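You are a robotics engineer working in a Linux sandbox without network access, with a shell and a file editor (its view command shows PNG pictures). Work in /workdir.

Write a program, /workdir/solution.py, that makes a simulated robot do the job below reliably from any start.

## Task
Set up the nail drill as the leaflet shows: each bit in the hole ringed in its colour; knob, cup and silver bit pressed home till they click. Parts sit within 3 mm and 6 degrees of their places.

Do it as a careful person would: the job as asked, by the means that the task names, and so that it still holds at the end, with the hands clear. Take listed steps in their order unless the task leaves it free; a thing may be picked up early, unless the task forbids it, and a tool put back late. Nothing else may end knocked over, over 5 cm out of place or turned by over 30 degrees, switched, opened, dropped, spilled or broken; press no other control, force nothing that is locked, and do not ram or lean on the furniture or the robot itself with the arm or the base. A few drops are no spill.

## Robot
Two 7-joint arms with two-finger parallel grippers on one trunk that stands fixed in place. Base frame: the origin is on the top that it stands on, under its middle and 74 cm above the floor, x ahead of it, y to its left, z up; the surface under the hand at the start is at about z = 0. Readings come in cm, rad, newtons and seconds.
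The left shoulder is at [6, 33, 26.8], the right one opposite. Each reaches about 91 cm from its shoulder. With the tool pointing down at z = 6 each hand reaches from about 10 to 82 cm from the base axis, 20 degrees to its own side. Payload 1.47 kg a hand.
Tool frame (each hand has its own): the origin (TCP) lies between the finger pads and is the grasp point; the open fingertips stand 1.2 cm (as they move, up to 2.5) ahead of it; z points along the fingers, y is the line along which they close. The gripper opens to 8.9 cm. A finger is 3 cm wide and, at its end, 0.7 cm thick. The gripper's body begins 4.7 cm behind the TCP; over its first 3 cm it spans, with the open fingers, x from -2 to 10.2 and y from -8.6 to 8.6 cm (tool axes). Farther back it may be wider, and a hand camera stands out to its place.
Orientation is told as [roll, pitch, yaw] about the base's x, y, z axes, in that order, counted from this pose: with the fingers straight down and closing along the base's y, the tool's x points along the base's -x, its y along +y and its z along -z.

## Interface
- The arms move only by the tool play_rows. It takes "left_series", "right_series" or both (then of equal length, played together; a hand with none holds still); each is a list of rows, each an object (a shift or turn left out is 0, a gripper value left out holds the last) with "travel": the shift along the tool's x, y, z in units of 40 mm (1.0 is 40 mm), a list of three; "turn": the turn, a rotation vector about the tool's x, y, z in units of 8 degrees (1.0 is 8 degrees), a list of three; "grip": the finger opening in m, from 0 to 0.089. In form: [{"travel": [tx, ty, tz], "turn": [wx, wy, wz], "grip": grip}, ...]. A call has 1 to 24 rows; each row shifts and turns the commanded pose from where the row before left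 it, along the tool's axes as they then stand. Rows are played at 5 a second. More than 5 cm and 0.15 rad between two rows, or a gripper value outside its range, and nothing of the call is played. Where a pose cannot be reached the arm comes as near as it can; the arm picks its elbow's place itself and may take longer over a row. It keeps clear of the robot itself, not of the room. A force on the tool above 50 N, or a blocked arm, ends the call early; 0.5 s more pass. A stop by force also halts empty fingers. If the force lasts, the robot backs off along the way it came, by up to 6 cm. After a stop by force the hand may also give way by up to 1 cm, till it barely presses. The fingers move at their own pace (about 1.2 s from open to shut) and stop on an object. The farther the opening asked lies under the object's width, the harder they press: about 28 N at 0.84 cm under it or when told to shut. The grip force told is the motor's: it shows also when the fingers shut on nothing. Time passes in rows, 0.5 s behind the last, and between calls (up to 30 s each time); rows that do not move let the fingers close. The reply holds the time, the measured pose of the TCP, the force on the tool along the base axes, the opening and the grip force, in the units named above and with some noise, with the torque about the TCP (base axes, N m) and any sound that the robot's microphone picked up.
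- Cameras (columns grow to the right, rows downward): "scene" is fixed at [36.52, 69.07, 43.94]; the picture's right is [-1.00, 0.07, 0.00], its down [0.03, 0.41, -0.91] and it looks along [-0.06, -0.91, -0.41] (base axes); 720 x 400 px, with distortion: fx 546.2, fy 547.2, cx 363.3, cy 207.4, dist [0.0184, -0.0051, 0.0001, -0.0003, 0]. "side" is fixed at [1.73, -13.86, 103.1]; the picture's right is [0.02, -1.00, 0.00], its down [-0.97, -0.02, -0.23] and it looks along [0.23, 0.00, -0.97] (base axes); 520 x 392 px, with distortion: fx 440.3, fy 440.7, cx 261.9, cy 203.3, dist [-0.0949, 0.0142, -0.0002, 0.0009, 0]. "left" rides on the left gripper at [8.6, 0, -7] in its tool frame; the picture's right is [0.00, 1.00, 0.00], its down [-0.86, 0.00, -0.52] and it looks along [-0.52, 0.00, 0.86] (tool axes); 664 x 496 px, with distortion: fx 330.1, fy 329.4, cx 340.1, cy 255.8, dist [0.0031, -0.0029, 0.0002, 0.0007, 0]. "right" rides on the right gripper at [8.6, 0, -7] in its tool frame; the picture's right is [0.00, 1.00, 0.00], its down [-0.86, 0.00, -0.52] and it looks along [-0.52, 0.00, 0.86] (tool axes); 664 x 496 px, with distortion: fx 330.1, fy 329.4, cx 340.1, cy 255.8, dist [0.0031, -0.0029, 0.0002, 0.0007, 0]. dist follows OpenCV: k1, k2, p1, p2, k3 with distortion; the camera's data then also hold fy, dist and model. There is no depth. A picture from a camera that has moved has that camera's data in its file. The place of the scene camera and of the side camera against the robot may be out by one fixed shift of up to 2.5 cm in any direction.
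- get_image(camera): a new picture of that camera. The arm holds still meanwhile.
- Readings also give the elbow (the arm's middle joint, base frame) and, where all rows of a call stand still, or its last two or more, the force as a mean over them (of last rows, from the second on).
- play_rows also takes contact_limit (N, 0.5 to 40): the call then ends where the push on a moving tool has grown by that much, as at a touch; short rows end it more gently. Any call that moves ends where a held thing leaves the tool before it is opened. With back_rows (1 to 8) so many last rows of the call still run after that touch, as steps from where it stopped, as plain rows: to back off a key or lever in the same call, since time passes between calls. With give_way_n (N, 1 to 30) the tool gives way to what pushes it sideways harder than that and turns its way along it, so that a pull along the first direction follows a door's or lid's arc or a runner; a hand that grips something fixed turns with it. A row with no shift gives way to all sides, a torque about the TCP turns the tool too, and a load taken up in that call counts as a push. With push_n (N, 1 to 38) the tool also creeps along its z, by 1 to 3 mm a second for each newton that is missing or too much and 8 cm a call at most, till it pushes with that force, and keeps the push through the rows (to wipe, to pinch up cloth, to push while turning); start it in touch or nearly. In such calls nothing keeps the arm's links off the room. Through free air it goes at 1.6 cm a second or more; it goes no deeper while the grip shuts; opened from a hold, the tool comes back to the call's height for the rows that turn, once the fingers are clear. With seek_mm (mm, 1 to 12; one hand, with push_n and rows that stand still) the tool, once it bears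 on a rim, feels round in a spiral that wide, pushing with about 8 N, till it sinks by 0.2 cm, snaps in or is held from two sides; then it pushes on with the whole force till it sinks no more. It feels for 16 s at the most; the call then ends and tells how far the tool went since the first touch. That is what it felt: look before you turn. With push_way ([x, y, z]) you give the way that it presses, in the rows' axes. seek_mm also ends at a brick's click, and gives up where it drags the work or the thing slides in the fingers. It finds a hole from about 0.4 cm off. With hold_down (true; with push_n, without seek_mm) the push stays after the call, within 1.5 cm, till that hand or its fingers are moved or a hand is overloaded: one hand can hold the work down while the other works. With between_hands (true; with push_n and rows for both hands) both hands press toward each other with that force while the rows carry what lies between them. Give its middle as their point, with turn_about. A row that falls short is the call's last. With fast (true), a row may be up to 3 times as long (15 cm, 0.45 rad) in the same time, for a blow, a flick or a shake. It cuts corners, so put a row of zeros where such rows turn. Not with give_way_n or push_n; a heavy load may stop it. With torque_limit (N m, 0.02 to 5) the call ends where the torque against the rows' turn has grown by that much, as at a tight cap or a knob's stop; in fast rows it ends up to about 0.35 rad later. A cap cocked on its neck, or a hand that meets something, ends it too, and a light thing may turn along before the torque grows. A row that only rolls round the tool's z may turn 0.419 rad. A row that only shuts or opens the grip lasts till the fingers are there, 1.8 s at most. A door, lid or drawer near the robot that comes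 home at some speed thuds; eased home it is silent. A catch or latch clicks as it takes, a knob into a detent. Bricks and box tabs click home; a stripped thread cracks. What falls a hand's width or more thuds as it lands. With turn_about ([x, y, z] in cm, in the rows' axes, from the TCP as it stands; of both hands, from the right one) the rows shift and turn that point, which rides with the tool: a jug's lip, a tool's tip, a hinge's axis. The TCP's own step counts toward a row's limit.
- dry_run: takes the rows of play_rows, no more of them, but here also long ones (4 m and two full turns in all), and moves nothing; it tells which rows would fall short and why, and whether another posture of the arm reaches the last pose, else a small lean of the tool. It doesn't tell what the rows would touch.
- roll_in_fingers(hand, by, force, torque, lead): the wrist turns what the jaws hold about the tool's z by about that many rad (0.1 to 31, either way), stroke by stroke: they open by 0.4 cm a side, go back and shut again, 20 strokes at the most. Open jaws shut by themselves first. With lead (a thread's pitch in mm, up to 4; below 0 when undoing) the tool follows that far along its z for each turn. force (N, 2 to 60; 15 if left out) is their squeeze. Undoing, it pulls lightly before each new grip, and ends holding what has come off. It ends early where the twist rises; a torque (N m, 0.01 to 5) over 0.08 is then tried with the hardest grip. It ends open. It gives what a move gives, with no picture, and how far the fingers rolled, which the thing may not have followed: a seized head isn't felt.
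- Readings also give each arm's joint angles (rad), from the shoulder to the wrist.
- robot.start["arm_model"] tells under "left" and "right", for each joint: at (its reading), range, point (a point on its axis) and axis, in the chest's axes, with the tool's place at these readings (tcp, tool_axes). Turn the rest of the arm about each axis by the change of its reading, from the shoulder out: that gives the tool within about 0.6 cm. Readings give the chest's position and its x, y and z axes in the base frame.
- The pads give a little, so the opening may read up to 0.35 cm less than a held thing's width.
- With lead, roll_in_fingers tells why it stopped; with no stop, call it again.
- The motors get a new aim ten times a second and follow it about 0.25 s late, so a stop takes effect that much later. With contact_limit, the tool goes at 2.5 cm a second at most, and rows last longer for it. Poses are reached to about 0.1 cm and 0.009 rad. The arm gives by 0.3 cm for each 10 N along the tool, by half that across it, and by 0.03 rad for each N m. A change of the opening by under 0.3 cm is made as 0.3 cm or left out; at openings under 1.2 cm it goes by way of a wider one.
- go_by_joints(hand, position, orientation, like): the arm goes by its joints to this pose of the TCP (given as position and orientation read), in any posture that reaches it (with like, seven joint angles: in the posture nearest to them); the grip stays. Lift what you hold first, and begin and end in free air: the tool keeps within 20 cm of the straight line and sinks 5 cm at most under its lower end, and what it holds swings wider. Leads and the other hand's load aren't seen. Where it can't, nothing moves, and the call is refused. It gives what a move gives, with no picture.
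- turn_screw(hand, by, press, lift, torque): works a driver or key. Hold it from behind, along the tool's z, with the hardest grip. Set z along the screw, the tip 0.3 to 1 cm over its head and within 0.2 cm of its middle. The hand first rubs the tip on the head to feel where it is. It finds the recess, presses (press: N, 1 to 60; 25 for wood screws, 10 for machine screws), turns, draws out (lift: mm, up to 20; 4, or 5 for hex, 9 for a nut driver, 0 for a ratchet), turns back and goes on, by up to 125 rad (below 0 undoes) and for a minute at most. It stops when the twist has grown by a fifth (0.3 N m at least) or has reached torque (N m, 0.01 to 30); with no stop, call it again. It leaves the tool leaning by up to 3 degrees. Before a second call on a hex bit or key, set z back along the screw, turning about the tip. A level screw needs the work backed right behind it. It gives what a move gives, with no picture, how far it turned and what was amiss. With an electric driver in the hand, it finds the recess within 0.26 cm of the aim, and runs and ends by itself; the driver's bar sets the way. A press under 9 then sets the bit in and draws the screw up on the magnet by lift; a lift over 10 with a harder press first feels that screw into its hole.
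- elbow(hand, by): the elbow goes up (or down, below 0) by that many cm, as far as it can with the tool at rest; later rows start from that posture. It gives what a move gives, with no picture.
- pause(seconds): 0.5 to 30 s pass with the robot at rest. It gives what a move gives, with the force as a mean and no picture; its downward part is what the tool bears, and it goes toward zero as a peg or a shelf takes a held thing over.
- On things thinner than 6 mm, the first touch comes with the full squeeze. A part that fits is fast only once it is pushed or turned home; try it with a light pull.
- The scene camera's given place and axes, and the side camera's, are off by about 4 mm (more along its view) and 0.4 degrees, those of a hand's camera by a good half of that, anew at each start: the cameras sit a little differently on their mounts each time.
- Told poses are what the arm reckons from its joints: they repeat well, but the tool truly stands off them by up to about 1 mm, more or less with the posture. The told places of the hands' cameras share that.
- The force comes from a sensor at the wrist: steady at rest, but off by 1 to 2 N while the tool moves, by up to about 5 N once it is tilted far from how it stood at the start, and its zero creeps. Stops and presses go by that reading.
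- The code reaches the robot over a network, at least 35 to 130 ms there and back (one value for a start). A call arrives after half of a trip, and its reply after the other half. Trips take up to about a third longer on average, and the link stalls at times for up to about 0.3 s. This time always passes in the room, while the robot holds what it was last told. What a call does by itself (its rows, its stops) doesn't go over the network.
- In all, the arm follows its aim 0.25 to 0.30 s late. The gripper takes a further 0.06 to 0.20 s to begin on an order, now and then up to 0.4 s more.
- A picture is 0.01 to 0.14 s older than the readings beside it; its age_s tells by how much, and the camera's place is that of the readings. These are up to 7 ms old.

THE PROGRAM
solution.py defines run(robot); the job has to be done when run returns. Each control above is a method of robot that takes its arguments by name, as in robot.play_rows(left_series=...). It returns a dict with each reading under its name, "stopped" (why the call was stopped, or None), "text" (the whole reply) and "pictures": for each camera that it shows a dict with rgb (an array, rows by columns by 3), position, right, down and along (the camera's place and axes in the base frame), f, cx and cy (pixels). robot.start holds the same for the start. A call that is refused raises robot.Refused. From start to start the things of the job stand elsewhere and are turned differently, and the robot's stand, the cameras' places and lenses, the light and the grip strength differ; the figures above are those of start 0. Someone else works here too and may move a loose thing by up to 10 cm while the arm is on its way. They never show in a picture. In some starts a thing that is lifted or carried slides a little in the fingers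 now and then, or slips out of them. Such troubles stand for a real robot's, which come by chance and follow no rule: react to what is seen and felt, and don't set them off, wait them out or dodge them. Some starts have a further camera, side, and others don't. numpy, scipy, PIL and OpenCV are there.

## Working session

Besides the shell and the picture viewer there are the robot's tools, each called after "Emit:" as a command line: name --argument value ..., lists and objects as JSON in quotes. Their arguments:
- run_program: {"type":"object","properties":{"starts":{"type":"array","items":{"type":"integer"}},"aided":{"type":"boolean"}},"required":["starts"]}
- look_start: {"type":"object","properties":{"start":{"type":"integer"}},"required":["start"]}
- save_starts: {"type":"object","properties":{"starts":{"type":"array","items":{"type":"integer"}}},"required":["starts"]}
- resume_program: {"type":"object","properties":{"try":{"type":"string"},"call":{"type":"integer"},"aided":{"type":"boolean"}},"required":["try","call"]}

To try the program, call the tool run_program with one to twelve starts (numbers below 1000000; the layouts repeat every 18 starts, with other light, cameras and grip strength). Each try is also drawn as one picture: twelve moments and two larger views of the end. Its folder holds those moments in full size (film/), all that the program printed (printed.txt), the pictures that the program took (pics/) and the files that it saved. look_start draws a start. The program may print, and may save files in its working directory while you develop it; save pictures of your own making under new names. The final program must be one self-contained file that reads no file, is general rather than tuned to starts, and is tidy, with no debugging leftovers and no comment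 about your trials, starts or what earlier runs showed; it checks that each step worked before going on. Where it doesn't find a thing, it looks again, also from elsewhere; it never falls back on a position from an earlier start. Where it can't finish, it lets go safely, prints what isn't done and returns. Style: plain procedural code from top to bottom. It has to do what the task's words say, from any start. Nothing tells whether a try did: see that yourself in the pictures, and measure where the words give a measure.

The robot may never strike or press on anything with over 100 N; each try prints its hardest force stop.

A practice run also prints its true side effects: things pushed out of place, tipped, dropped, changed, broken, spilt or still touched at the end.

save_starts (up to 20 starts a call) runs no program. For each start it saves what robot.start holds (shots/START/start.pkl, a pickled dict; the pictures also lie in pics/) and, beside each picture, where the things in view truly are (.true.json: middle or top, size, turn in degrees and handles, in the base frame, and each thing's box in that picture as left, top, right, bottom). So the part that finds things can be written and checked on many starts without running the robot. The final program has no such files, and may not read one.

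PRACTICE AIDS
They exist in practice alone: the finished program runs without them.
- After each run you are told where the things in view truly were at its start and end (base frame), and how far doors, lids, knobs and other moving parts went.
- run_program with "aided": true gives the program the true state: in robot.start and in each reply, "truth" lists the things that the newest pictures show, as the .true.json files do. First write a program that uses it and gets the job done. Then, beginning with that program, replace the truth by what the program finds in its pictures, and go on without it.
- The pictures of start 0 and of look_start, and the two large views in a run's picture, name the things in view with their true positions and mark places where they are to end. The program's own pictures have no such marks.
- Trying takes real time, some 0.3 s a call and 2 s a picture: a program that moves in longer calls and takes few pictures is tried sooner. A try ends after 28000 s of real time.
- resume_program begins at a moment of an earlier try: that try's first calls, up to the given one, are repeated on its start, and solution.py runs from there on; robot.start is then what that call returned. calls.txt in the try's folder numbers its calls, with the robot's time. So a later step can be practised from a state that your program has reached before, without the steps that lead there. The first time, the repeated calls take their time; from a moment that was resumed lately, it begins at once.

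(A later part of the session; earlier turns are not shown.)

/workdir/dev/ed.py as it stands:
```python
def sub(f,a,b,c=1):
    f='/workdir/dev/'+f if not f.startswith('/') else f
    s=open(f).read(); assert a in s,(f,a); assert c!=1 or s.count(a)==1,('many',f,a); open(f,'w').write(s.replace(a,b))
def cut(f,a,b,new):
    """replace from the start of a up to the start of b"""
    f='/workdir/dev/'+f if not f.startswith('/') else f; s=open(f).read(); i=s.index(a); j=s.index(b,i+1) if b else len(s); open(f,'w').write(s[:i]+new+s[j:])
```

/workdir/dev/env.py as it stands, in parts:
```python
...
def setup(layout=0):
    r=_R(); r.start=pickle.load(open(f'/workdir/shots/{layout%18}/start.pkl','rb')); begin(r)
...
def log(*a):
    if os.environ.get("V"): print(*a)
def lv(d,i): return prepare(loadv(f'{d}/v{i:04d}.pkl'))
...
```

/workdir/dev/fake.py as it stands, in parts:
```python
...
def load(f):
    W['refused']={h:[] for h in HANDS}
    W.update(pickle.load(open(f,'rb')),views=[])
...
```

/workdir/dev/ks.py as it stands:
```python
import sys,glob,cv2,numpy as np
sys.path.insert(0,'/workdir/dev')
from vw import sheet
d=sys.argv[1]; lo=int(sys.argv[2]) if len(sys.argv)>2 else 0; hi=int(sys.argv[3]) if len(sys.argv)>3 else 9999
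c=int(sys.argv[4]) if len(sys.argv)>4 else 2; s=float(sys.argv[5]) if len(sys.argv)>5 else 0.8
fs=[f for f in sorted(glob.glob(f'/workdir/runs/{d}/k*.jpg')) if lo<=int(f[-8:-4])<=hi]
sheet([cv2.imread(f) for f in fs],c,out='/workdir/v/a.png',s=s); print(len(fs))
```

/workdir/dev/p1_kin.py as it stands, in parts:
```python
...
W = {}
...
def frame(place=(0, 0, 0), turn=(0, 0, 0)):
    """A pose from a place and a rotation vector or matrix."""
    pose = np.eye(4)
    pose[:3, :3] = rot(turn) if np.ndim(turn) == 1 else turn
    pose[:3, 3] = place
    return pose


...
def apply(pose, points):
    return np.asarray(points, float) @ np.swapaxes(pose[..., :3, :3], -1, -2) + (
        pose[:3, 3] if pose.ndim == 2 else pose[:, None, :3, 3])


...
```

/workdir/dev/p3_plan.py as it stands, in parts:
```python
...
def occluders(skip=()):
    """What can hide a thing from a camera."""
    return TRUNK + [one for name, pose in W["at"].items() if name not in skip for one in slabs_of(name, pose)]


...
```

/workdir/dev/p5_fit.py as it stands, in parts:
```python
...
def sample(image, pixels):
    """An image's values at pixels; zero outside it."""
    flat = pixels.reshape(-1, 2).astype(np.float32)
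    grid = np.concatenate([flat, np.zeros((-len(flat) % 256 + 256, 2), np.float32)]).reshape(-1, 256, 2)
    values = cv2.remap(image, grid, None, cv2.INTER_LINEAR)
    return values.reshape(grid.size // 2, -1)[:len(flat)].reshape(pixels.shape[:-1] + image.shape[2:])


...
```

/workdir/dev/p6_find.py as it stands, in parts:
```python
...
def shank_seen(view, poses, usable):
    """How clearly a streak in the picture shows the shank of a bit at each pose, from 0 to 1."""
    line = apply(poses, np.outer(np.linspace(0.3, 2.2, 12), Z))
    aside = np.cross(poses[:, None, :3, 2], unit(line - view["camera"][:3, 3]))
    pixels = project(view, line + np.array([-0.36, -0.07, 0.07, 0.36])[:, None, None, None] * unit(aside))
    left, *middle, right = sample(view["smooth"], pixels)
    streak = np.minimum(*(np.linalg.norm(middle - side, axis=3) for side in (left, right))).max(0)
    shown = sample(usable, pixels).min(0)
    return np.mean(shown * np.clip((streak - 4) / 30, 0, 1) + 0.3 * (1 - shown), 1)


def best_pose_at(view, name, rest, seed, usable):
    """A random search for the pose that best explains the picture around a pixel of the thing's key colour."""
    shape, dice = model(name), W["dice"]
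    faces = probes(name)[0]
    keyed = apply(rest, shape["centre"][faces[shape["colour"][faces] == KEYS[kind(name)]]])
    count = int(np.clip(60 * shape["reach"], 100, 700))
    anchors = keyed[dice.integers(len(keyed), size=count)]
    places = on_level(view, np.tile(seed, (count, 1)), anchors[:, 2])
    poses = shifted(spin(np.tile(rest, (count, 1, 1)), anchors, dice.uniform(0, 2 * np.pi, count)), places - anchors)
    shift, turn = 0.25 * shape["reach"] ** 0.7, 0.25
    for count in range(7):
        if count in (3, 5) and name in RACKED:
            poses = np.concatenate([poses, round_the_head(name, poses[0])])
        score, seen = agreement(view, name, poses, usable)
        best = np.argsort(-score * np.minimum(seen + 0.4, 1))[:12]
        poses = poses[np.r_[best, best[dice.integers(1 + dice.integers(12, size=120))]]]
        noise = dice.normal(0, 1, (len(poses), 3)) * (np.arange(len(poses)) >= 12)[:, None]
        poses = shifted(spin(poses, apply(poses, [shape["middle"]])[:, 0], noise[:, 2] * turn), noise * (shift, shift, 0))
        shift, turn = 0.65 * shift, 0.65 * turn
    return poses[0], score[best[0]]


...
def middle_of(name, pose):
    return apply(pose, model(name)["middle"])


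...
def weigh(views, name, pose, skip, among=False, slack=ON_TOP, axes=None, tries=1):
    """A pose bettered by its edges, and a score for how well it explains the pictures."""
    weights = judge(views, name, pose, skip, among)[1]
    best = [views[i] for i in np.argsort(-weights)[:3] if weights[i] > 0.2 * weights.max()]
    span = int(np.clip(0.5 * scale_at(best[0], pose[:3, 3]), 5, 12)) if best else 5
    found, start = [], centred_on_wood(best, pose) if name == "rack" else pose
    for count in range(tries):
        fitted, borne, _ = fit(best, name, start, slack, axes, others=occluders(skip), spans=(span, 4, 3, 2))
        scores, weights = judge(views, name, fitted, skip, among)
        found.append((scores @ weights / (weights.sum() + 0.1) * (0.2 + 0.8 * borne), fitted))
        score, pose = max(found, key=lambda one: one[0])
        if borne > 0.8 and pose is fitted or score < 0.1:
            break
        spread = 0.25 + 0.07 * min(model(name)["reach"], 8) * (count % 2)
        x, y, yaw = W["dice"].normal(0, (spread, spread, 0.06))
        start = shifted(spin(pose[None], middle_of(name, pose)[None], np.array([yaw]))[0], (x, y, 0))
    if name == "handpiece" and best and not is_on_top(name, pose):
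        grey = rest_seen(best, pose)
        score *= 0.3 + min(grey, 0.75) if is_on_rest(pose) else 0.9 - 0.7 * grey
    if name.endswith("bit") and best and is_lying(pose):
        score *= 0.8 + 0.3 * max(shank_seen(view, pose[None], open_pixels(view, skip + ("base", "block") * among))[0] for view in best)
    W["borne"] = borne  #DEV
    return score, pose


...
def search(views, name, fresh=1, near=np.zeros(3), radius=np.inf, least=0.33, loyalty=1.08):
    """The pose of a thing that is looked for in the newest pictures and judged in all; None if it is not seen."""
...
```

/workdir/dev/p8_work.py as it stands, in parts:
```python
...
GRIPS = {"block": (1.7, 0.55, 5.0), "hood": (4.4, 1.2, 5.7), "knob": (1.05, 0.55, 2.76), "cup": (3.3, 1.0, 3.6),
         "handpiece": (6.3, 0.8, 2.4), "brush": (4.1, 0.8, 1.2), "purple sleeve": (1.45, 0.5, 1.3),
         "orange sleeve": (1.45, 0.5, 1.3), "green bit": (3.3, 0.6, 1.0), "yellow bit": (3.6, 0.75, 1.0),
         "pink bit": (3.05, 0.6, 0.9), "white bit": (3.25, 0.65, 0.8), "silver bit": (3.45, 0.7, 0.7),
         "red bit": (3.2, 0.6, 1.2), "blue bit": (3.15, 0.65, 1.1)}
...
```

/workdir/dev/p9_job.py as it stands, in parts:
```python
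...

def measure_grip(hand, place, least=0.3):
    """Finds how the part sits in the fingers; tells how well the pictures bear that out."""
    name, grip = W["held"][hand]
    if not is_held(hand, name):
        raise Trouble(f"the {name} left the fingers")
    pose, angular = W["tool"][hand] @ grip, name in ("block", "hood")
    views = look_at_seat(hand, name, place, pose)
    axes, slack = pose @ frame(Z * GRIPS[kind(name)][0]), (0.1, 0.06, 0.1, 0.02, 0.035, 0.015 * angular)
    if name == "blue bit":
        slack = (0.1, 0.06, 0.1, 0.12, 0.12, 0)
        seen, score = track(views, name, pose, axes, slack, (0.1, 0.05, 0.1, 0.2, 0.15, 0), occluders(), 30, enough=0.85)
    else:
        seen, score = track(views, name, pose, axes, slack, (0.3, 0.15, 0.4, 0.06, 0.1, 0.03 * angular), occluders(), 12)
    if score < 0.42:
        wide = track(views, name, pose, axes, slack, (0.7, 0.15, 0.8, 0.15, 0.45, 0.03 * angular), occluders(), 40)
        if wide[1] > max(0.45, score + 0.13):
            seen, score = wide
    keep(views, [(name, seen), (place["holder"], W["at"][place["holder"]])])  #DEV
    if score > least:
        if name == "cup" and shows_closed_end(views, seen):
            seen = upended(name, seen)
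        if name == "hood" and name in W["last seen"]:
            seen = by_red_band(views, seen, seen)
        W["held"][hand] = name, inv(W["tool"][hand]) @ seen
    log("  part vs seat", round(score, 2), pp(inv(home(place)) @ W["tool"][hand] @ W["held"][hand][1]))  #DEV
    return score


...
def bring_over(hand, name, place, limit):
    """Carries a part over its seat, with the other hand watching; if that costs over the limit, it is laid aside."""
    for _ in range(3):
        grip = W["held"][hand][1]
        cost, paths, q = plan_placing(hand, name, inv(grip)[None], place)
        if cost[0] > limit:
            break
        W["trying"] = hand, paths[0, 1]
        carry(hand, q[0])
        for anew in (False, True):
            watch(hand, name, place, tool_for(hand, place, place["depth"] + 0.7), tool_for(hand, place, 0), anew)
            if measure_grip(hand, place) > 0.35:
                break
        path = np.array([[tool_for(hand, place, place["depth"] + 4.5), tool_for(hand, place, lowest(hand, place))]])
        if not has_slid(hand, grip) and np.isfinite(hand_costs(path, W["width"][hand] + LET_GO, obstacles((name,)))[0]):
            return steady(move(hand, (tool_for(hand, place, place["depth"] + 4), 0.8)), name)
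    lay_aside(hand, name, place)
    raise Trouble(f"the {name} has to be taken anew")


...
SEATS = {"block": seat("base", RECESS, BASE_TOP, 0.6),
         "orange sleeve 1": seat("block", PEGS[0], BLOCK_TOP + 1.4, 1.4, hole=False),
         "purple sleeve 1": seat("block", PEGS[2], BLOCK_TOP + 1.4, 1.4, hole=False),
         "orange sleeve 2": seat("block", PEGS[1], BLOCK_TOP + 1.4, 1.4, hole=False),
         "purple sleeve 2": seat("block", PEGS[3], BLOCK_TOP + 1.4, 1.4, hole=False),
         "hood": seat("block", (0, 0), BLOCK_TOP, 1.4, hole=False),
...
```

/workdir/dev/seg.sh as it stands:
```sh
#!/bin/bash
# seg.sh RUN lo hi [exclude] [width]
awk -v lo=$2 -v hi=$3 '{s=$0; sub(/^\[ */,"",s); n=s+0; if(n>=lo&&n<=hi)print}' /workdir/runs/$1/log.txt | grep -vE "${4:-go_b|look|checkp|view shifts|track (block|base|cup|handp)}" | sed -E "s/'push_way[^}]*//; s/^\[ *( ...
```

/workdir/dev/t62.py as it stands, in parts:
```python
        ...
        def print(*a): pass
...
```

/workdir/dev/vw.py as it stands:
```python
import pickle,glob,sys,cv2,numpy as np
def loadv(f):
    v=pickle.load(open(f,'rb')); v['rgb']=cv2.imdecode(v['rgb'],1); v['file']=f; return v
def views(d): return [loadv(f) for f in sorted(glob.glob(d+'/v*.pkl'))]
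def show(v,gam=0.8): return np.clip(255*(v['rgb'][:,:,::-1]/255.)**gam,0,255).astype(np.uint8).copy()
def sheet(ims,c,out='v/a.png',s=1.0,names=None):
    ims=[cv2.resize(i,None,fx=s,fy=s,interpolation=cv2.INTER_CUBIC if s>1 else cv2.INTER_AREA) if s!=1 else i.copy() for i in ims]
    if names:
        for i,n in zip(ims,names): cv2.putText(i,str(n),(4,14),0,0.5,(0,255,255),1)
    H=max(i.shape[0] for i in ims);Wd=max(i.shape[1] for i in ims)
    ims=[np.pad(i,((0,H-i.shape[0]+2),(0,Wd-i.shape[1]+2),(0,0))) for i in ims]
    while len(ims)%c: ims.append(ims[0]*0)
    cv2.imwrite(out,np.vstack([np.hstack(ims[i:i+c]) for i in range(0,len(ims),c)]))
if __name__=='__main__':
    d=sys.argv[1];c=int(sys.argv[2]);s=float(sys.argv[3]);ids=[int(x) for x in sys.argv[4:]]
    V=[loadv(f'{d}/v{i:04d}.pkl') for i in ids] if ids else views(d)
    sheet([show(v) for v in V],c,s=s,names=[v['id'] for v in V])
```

View /workdir/v/b.png

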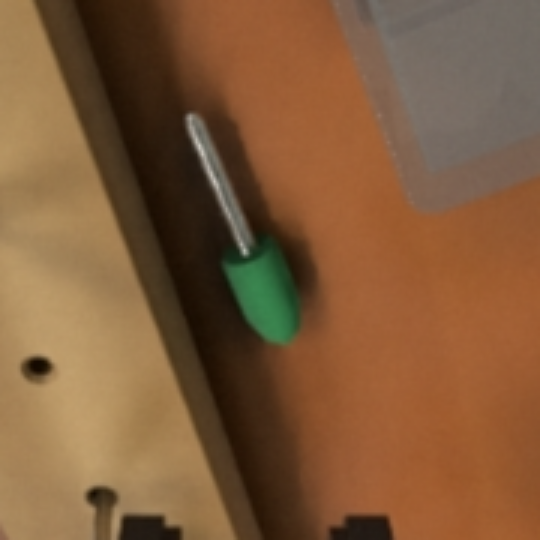

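```bash
cd /workdir; cat > /tmp/e.py <<'E'
exec(open('/workdir/dev/ed.py').read())
f='p6_find.py'
cut(f,'    streak = np.minimum(*(np','\n\n\ndef best_pose_at(','''    streak = np.sum((middle - left) * (middle - right), 3).max(0).clip(16) ** 0.5 - 4
    shown = sample(usable, pixels).min(0)
    return np.mean(shown * streak / (streak + 15) + 0.25 * (1 - shown), 1)''')
sub(f,'score *= 0.8 + 0.3 * max(shank','score *= 0.78 + 0.4 * max(shank')
f='p9_job.py'
sub(f,'''    if score < 0.42:
        wide = track(views, name, pose, axes, slack, (0.7, 0.15, 0.8, 0.15, 0.45, 0.03 * angular), occluders(), 40)
        if wide[1] > max(0.45, score + 0.13):
            seen, score = wide
''','''    tumbled = first and name in W["last seen"] and not angular
    if score < 0.42 or tumbled:
        stray = (0.5, 0.1, 0.5, 0.05, 2.5, 0) if tumbled else (0.7, 0.15, 0.8, 0.15, 0.45, 0.03 * angular)
        wide = track(views, name, pose, axes, slack, stray, occluders(), 90 if tumbled else 40, enough=0.8)
        if wide[1] > max(0.45, score + 0.13):
            seen, score = wide
''')
sub(f,'def measure_grip(hand, place, least=0.3):','def measure_grip(hand, place, least=0.3, first=False):')
sub(f,'if measure_grip(hand, place) > 0.35:','if measure_grip(hand, place, first=True) > 0.35:')
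E
python3 /tmp/e.py; cat > dev/t72.py <<'E'
exec(open('/workdir/dev/env.py').read())
import re
def keep(*a): pass
_t=track; LAST=[]
def track(*a,**k):
    r=_t(*a,**k); LAST.append(r); return r
for d in sorted(glob.glob('/workdir/runs/029_*')):
    if not re.search(sys.argv[1],d): continue
    L=open(d+'/log.txt').read().split('\n'); lost=None
    for k,l in enumerate(L):
        m=re.match(r'\[ *(\d+).*RES drop ([a-z 12]+?) [\d.]+ \[',l)
        if m: lost=m.group(2)
        if re.search(r'\] RES (?!drop)',l): lost=None
        if lost and 'watch cost' in l and lost not in('hood','block'):
            j=next(x for x in L[k:] if 'part vs seat' in x or 'PLACED' in x or 'TROUBLE' in x or 'END' in x)
            if 'part vs' not in j: continue
            i=int(j[1:5]); setup(int(d.split('start')[1])); c=[f for f in sorted(glob.glob(d+'/c*.pkl')) if int(f[-8:-4])<=i][-1]
            W.update(pickle.load(open(c,'rb')),views=[]); V=[lv(d,i-1),lv(d,i)]
            W['at'],W['held']=dict(V[0]['at']),dict(V[0]['held']); h=V[0]['hand']; W['last seen'][lost]=np.zeros(3)
            for v in V: W['tool'][v['hand']]=v['tool']; W['width'][v['hand']]=v['width']
            look=lambda one:[v for v in V if v['hand']==one][0]
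            pl=W['seats'].get(lost) or SEATS[lost]; p0=W['tool'][h]@W['held'][h][1]; t=time.time()
            s=measure_grip(h,pl,first=True)
            ang=lambda p: round(np.degrees(np.arccos(np.clip(p[:3,2]@p0[:3,2],-1,1))))
            print(d[14:],i,lost,[(round(float(x[1]),2),ang(x[0])) for x in LAST[-2:]],round(time.time()-t,1),flush=True)
E
python3 dev/t65.py '45 (green|white)|36 yel|39 (red|pink|blue)' > /tmp/a.txt & python3 dev/t72.py . ; wait; cat /tmp/a.txt
```

```text
029_start36 438 purple sleeve 1 [(0.65, 0), (0.65, 0)] 2.2
029_start36 501 orange sleeve 2 [(0.67, 0), (0.67, 0)] 1.9
029_start36 524 orange sleeve 2 [(0.6, 0), (0.6, 0)] 1.9
029_start36 575 orange sleeve 2 [(0.44, 0), (0.66, 137)] 1.9
029_start36 748 knob [(0.76, 0), (0.76, 0)] 1.7

36 yellow bit z0.5 t90: | 178 s16 ok 0.53/0.62 | 180 s16 ok 0.45/0.72 | 183 s14 ok 0.87/0.65 | 186 s16 ok 0.60/0.64 | 188 s16 ok 0.71/0.70
39 red bit z0.6 t90: | 83 s5 none 0.30/0.36 | 88 s11 ok 0.84/0.84 | 91 s21 ok 0.67/0.70
39 blue bit z0.4 t83: | 145 s8 ok 0.57/0.56 | 149 s10 ok 0.67/0.66 | 151 s19 ok 0.86/0.85
39 pink bit z0.5 t92: | 264 s9 none 0.29/0.16 | 266 s12 ok 0.65/0.60 | 268 s11 ok 0.80/0.73 | 270 s22 none 0.27/0.40
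45 green bit z0.5 t90: | 163 s15 ok 0.75/0.73 | 165 s12 ok 0.63/0.63 | 168 s9 ok 0.55/0.57 | 170 s20 ok 0.64/0.65 | 172 s20 ok 0.60/0.59
45 white bit z0.3 t86: | 437 s13 off 0.36/0.35 | 439 s15 ok 0.61/0.60 | 447 s20 none 0.30/0.37 | 448 s20 none 0.28/0.36 | 449 s20 none 0.30/0.36
 {'ok': 18, 'none': 6, 'off': 1}Traceback (most recent call last):
  File "/workdir/dev/t72.py", line 22, in <module>
    pl=W['seats'].get(lost) or SEATS[lost]; p0=W['tool'][h]@W['held'][h][1]; t=time.time()
                               ~~~~~^^^^^^
KeyError: 'red bit'
```

```bash
cd /workdir; sed -i "s/pl=W\['seats'\].get(lost) or SEATS\[lost\]/pl=SEATS.get(lost) or seat('block',HOLES[RINGS.index(lost.split()[0])],BLOCK_TOP,1.5)/" dev/t72.py; python3 dev/t72.py '39|40|51' > /tmp/a.txt & python3 dev/t72.py '42|45'; wait; cat /tmp/a.txt; dev/seg.sh 029_start36 470 600 "look|go_b|play|track|view sh|watch" 150 | head -40;  python3 dev/ks.py 029_start36 495 600 3 0.55
```

```text
029_start42 107 red bit [(0.45, 5), (0.51, 179)] 2.3
029_start42 356 purple sleeve 1 [(0.63, 3), (0.53, 0)] 2.1
029_start42 376 purple sleeve 1 [(0.69, 0), (0.69, 0)] 2.0
029_start42 422 purple sleeve 1 [(0.54, 3), (0.65, 78)] 2.0
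029_start42 441 purple sleeve 1 [(0.56, 5), (0.77, 62)] 2.2
029_start42 553 purple sleeve 2 [(0.81, 0), (0.81, 0)] 0.7
029_start42 650 knob [(0.63, 0), (0.63, 0)] 2.0
029_start42 706 brush [(0.64, 0), (0.64, 0)] 2.1
029_start45 103 red bit [(0.65, 0), (0.65, 0)] 2.1
029_start45 386 pink bit [(0.56, 0), (0.56, 0)] 1.9
029_start45 406 pink bit [(0.51, 0), (0.51, 0)] 2.3
029_start45 715 orange sleeve 1 [(0.64, 0), (0.64, 0)] 1.7
029_start45 797 orange sleeve 2 [(0.61, 0), (0.61, 0)] 1.7
029_start45 1009 cup [(0.69, 0), (0.69, 0)] 2.0
029_start39 116 red bit [(0.61, 0), (0.61, 0)] 2.0
029_start39 161 blue bit [(0.62, 2), (0.62, 2)] 2.1
029_start39 294 pink bit [(0.76, 6), (0.76, 8)] 1.8
029_start39 633 knob [(0.74, 0), (0.74, 0)] 1.7
029_start39 679 brush [(0.65, 3), (0.65, 3)] 2.2
029_start39 800 handpiece [(0.65, 2), (0.65, 2)] 2.5
029_start40 536 purple sleeve 2 [(0.78, 0), (0.78, 0)] 1.9
029_start51 315 orange sleeve 2 [(0.72, 0), (0.72, 0)] 1.8
029_start51 697 cup [(0.68, 1), (0.68, 1)] 2.1
472 recheck orange sleeve 2 0.6 [ 40.84 -14.22   0.65] z[ 1.   -0.05  0.  ] yaw87.2 -> [ 42.58 -14.45   0.65] z[-1.    0.06  0.  ] yaw-93.5
472 plan orange sleeve 2 left 2.8 2.9 [-2.06  0.    0.86] z[0.99 0.   0.14] yaw180.0
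474 recheck orange sleeve 2 0.72 [ 42.58 -14.45   0.65] z[-1.    0.06  0.  ] yaw-93.5 -> [ 42.51 -14.45   0.65] z[-1.    0.06  0.  ] yaw-93.4
476 pick landing [-0.02  0.04 -0.04]
478 aside orange sleeve 2 5.5 [58.04 36.06  2.84] z[-0.1  -0.1  -0.99] yaw-135.0
484 TROUBLE the orange sleeve 2 has to be taken anew
484 plan orange sleeve 2 right 4.8 2.9 [-1.96  0.    2.69] z[ 0.56  0.   -0.83] yaw180.0
490 recheck orange sleeve 2 0.65 [58.73 36.63  0.67] z[-0.71 -0.71  0.  ] yaw-135.0 -> [58.59 36.77  0.65] z[-0.7  -0.72  0.  ] yaw-44.1
492 pick landing [-0.07  0.05  0.06]
501 part vs seat 0.63 [-0.06 -0.02  5.78] z[-0. -0.  1.] yaw-135.0
505 part vs seat 0.61 [ 0.   -0.02  2.16] z[0.01 0.   1.  ] yaw-135.0
506 inserted to 1.56 short 0.3 of 1.4 [0.04 0.03 1.56] z[-0. -0.  1.] yaw-135.0
507 sought to 0.01 [1.23 0.6  0.01] z[0.03 0.04 1.  ] yaw-134.2 ", 'the right tool went since the first touch: [0.7, -1.27, -1.63]', 'row 4
509 part vs seat 0.67 [1.19 0.62 0.16] z[0.02 0.04 1.  ] yaw-133.7
514 part vs seat 0.65 [-0.05 -0.06  2.12] z[0. 0. 1.] yaw-134.4
515 inserted to 1.57 short 0.42 of 1.4 [0.07 0.07 1.57] z[ 0. -0.  1.] yaw-134.5
516 sought to 1.47 [-0.2   0.01  1.47] z[0. 0. 1.] yaw-135.4 ", 'the right tool went since the first touch: [-0.06, 0.24, -0.09]']
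524 part vs seat 0.66 [-0.06  0.11  2.27] z[-0.   -0.01  1.  ] yaw-135.1
525 inserted to 1.58 short 0.56 of 1.4 [-0.03  0.02  1.58] z[0.01 0.   1.  ] yaw-135.0
526 sought to 0.84 [-0.7  -0.59  0.84] z[0.02 0.02 1.  ] yaw-134.3 ", 'the right tool went since the first touch: [-0.53, 0.66, -0.79]', 'row 4
528 part vs seat 0.64 [-0.77 -0.59  0.85] z[0.02 0.01 1.  ] yaw-134.4
533 part vs seat 0.71 [-0.01  0.04  2.22] z[-0. -0.  1.] yaw-134.3
534 inserted to 1.54 short 0.57 of 1.4 [-0.05 -0.01  1.54] z[0.01 0.   1.  ] yaw-134.2
535 sought to 1.34 [ 0.19 -0.17  1.34] z[ 0.01 -0.    1.  ] yaw-131.4 ", 'the right tool went since the first touch: [-0.1, -0.15, -0.17]']
540 part vs seat 0.53 [-0.01 -0.03  2.46] z[0.01 0.01 1.  ] yaw-131.8
541 inserted to 1.49 short 0.7 of 1.4 [0.03 0.07 1.49] z[ 0. -0.  1.] yaw-131.7
542 sought to 0.57 [-0.5  -0.72  0.57] z[0.02 0.01 1.  ] yaw-131.6 ", 'the right tool went since the first touch: [-0.76, 0.48, -0.95]', 'row 4
544 part vs seat 0.54 [-0.6  -0.79  0.61] z[0.02 0.02 1.  ] yaw-131.7
549 part vs seat 0.57 [-0.07  0.06  2.29] z[-0.   -0.02  1.  ] yaw-131.6
550 inserted to 1.51 short 0.81 of 1.4 [ 0.04 -0.    1.51] z[ 0. -0.  1.] yaw-131.6
551 sought to 0.67 [-0.73 -0.66  0.67] z[0.01 0.02 1.  ] yaw-132.3 ", 'the right tool went since the first touch: [-0.65, 0.73, -0.87]', 'row 4
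553 part vs seat 0.49 [-0.74 -0.74  0.66] z[0.01 0.02 1.  ] yaw-132.5
558 part vs seat 0.51 [-0.08  0.02  2.26] z[0. 0. 1.] yaw-132.3
559 inserted to 1.51 short 0.82 of 1.4 [0.04 0.05 1.51] z[0.01 0.   1.  ] yaw-132.2
560 sought to 0.9 [-0.77 -0.42  0.9 ] z[0.01 0.01 1.  ] yaw-132.6 ", 'the right tool went since the first touch: [-0.51, 0.75, -0.61]', 'row 4
562 part vs seat 0.57 [-0.77 -0.42  0.88] z[0.01 0.01 1.  ] yaw-132.8
564 TROUBLE the orange sleeve 2 does not go in
575 part vs seat 0.43 [-0.09  0.09  5.95] z[ 0. -0.  1.] yaw-179.1
579 part vs seat 0.55 [-0.04 -0.03  2.19] z[-0. -0.  1.] yaw-179.5
580 inserted to 1.51 short 0.82 of 1.4 [0.07 0.06 1.51] z[-0.    0.01  1.  ] yaw-179.5
19
```

View /workdir/v/a.png

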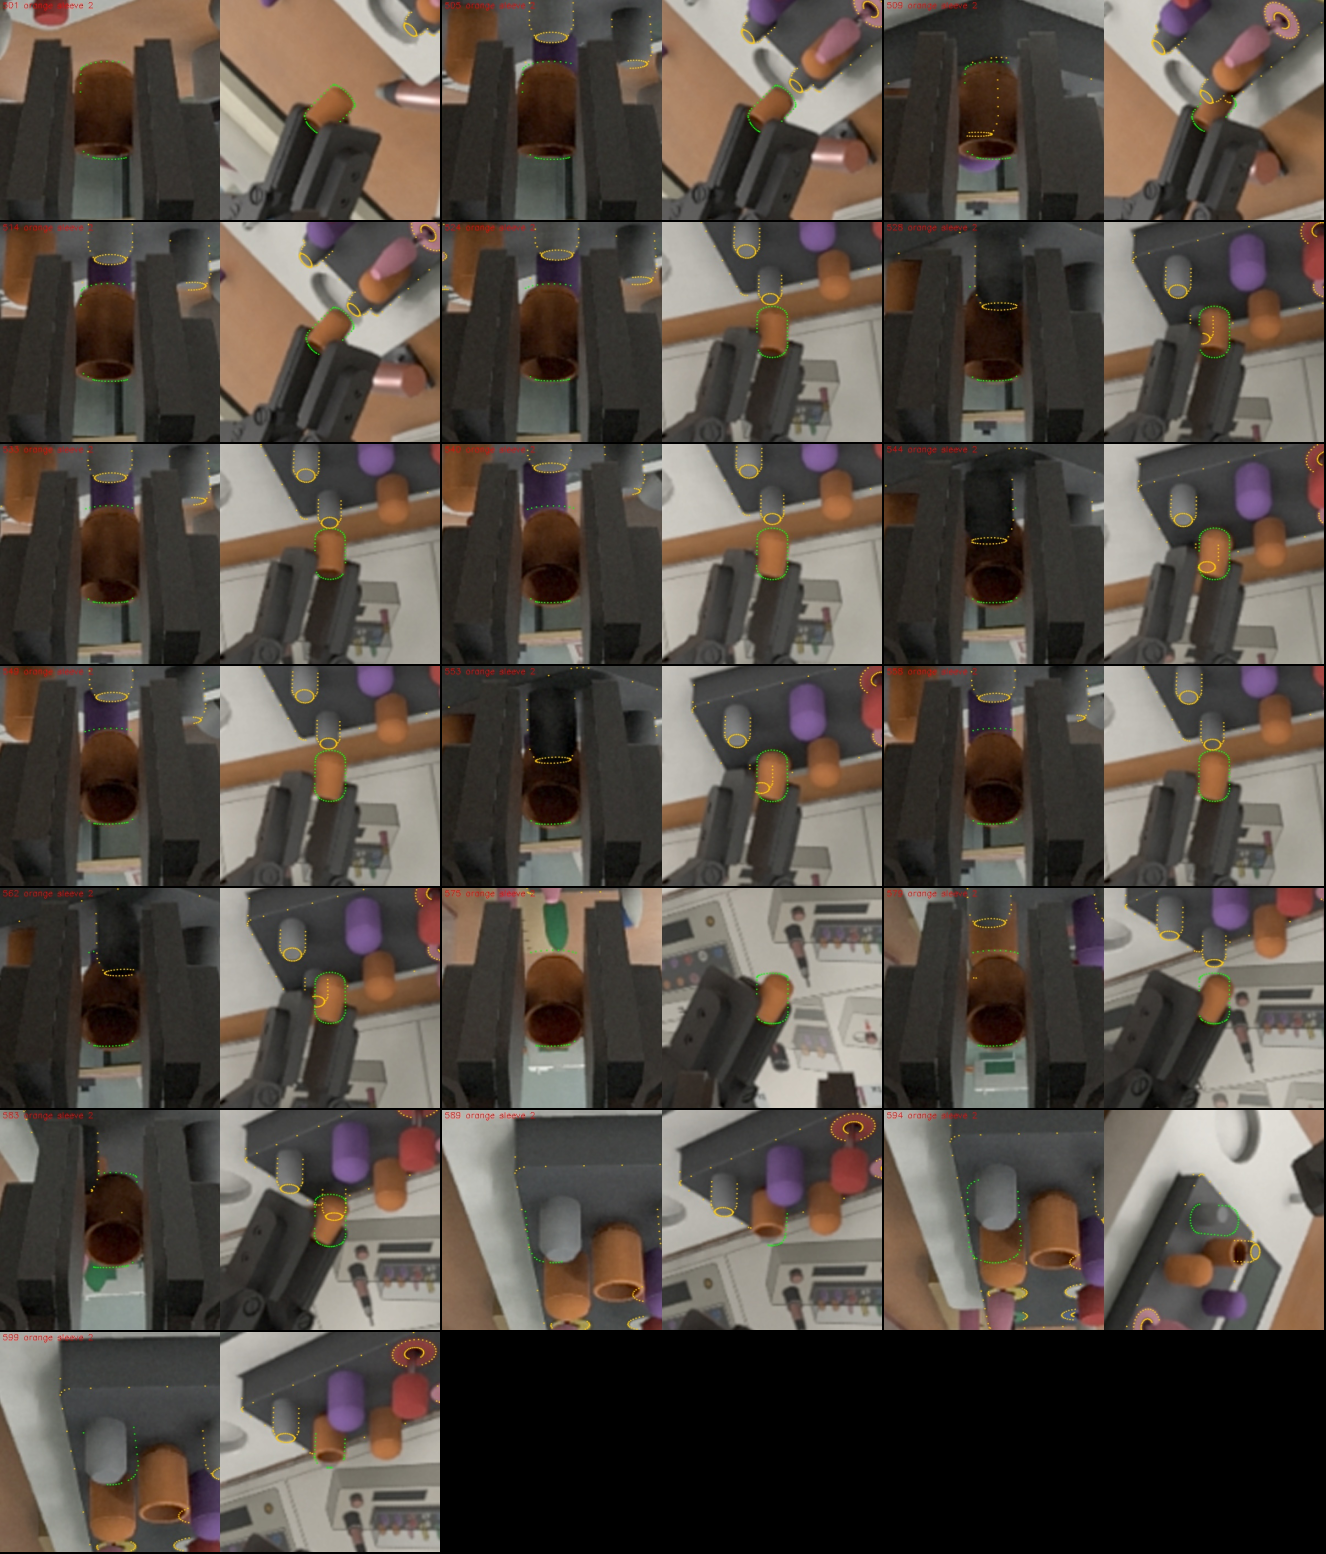

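```bash
cd /workdir; cat > /tmp/e.py <<'E'
exec(open('/workdir/dev/ed.py').read())
f='p9_job.py'
cut(f,'''    tumbled = first and''','''    keep(views, [(name, seen), (place["holder"]''','''    if score < 0.42:
        wide = track(views, name, pose, axes, slack, (0.7, 0.15, 0.8, 0.15, 0.45, 0.03 * angular), occluders(), 40)
        if wide[1] > max(0.45, score + 0.13):
            seen, score = wide
    if first and name in W["last seen"] and not angular:
        pivot = apply(seen, Z * GRIPS[name][0]) if name.endswith("bit") else middle_of(name, seen)
        turns = [frame(pivot, W["tool"][hand][:3, 1] * np.pi * i / 8) @ frame(-pivot) for i in range(1, 16)]
        turned = max((track(views, name, turn @ seen, turn @ axes, np.multiply(slack, 4), (0.3, 0.05, 0.3, 0, 0.1, 0), occluders(), 7)
                      for turn in turns), key=lambda one: one[1])
        LAST.append((seen,score));LAST.append(turned)
        if turned[1] > max(0.45, score + 0.06):
            seen, score = turned
''')
E
python3 /tmp/e.py; python3 dev/t72.py '36|39|40|51' > /tmp/a.txt & python3 dev/t72.py '42|45'; wait; cat /tmp/a.txt
```

```text
029_start42 107 red bit [(0.45, 5), (0.71, 172)] 2.4
029_start42 356 purple sleeve 1 [(0.63, 3), (0.83, 81)] 2.3
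029_start42 376 purple sleeve 1 [(0.69, 0), (0.77, 77)] 2.1
029_start42 422 purple sleeve 1 [(0.54, 3), (0.8, 72)] 2.3
029_start42 441 purple sleeve 1 [(0.56, 5), (0.78, 75)] 2.2
029_start42 553 purple sleeve 2 [(0.81, 0), (0.8, 3)] 2.2
029_start42 650 knob [(0.63, 0), (0.63, 1)] 2.2
029_start42 706 brush [(0.64, 0), (0.63, 6)] 2.4
029_start45 103 red bit [(0.65, 0), (0.64, 2)] 2.3
029_start45 386 pink bit [(0.56, 0), (0.57, 14)] 2.4
029_start45 406 pink bit [(0.51, 0), (0.59, 14)] 2.7
029_start45 715 orange sleeve 1 [(0.64, 0), (0.54, 176)] 2.2
029_start45 797 orange sleeve 2 [(0.61, 0), (0.49, 157)] 2.3
029_start45 1009 cup [(0.69, 0), (0.55, 180)] 2.8
029_start36 438 purple sleeve 1 [(0.65, 0), (0.68, 6)] 2.3
029_start36 501 orange sleeve 2 [(0.67, 0), (0.75, 178)] 2.1
029_start36 524 orange sleeve 2 [(0.6, 0), (0.7, 164)] 2.2
029_start36 575 orange sleeve 2 [(0.44, 0), (0.7, 137)] 2.2
029_start36 748 knob [(0.76, 0), (0.56, 9)] 1.9
029_start39 116 red bit [(0.61, 0), (0.62, 13)] 2.1
029_start39 161 blue bit [(0.62, 2), (0.64, 4)] 2.4
029_start39 294 pink bit [(0.76, 6), (0.61, 2)] 2.2
029_start39 633 knob [(0.74, 0), (0.74, 1)] 2.1
029_start39 679 brush [(0.65, 3), (0.46, 177)] 2.3
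029_start39 800 handpiece [(0.65, 2), (0.27, 26)] 2.8
029_start40 536 purple sleeve 2 [(0.78, 0), (0.78, 7)] 2.4
029_start51 315 orange sleeve 2 [(0.72, 0), (0.68, 6)] 2.0
029_start51 697 cup [(0.68, 1), (0.58, 179)] 2.5
```

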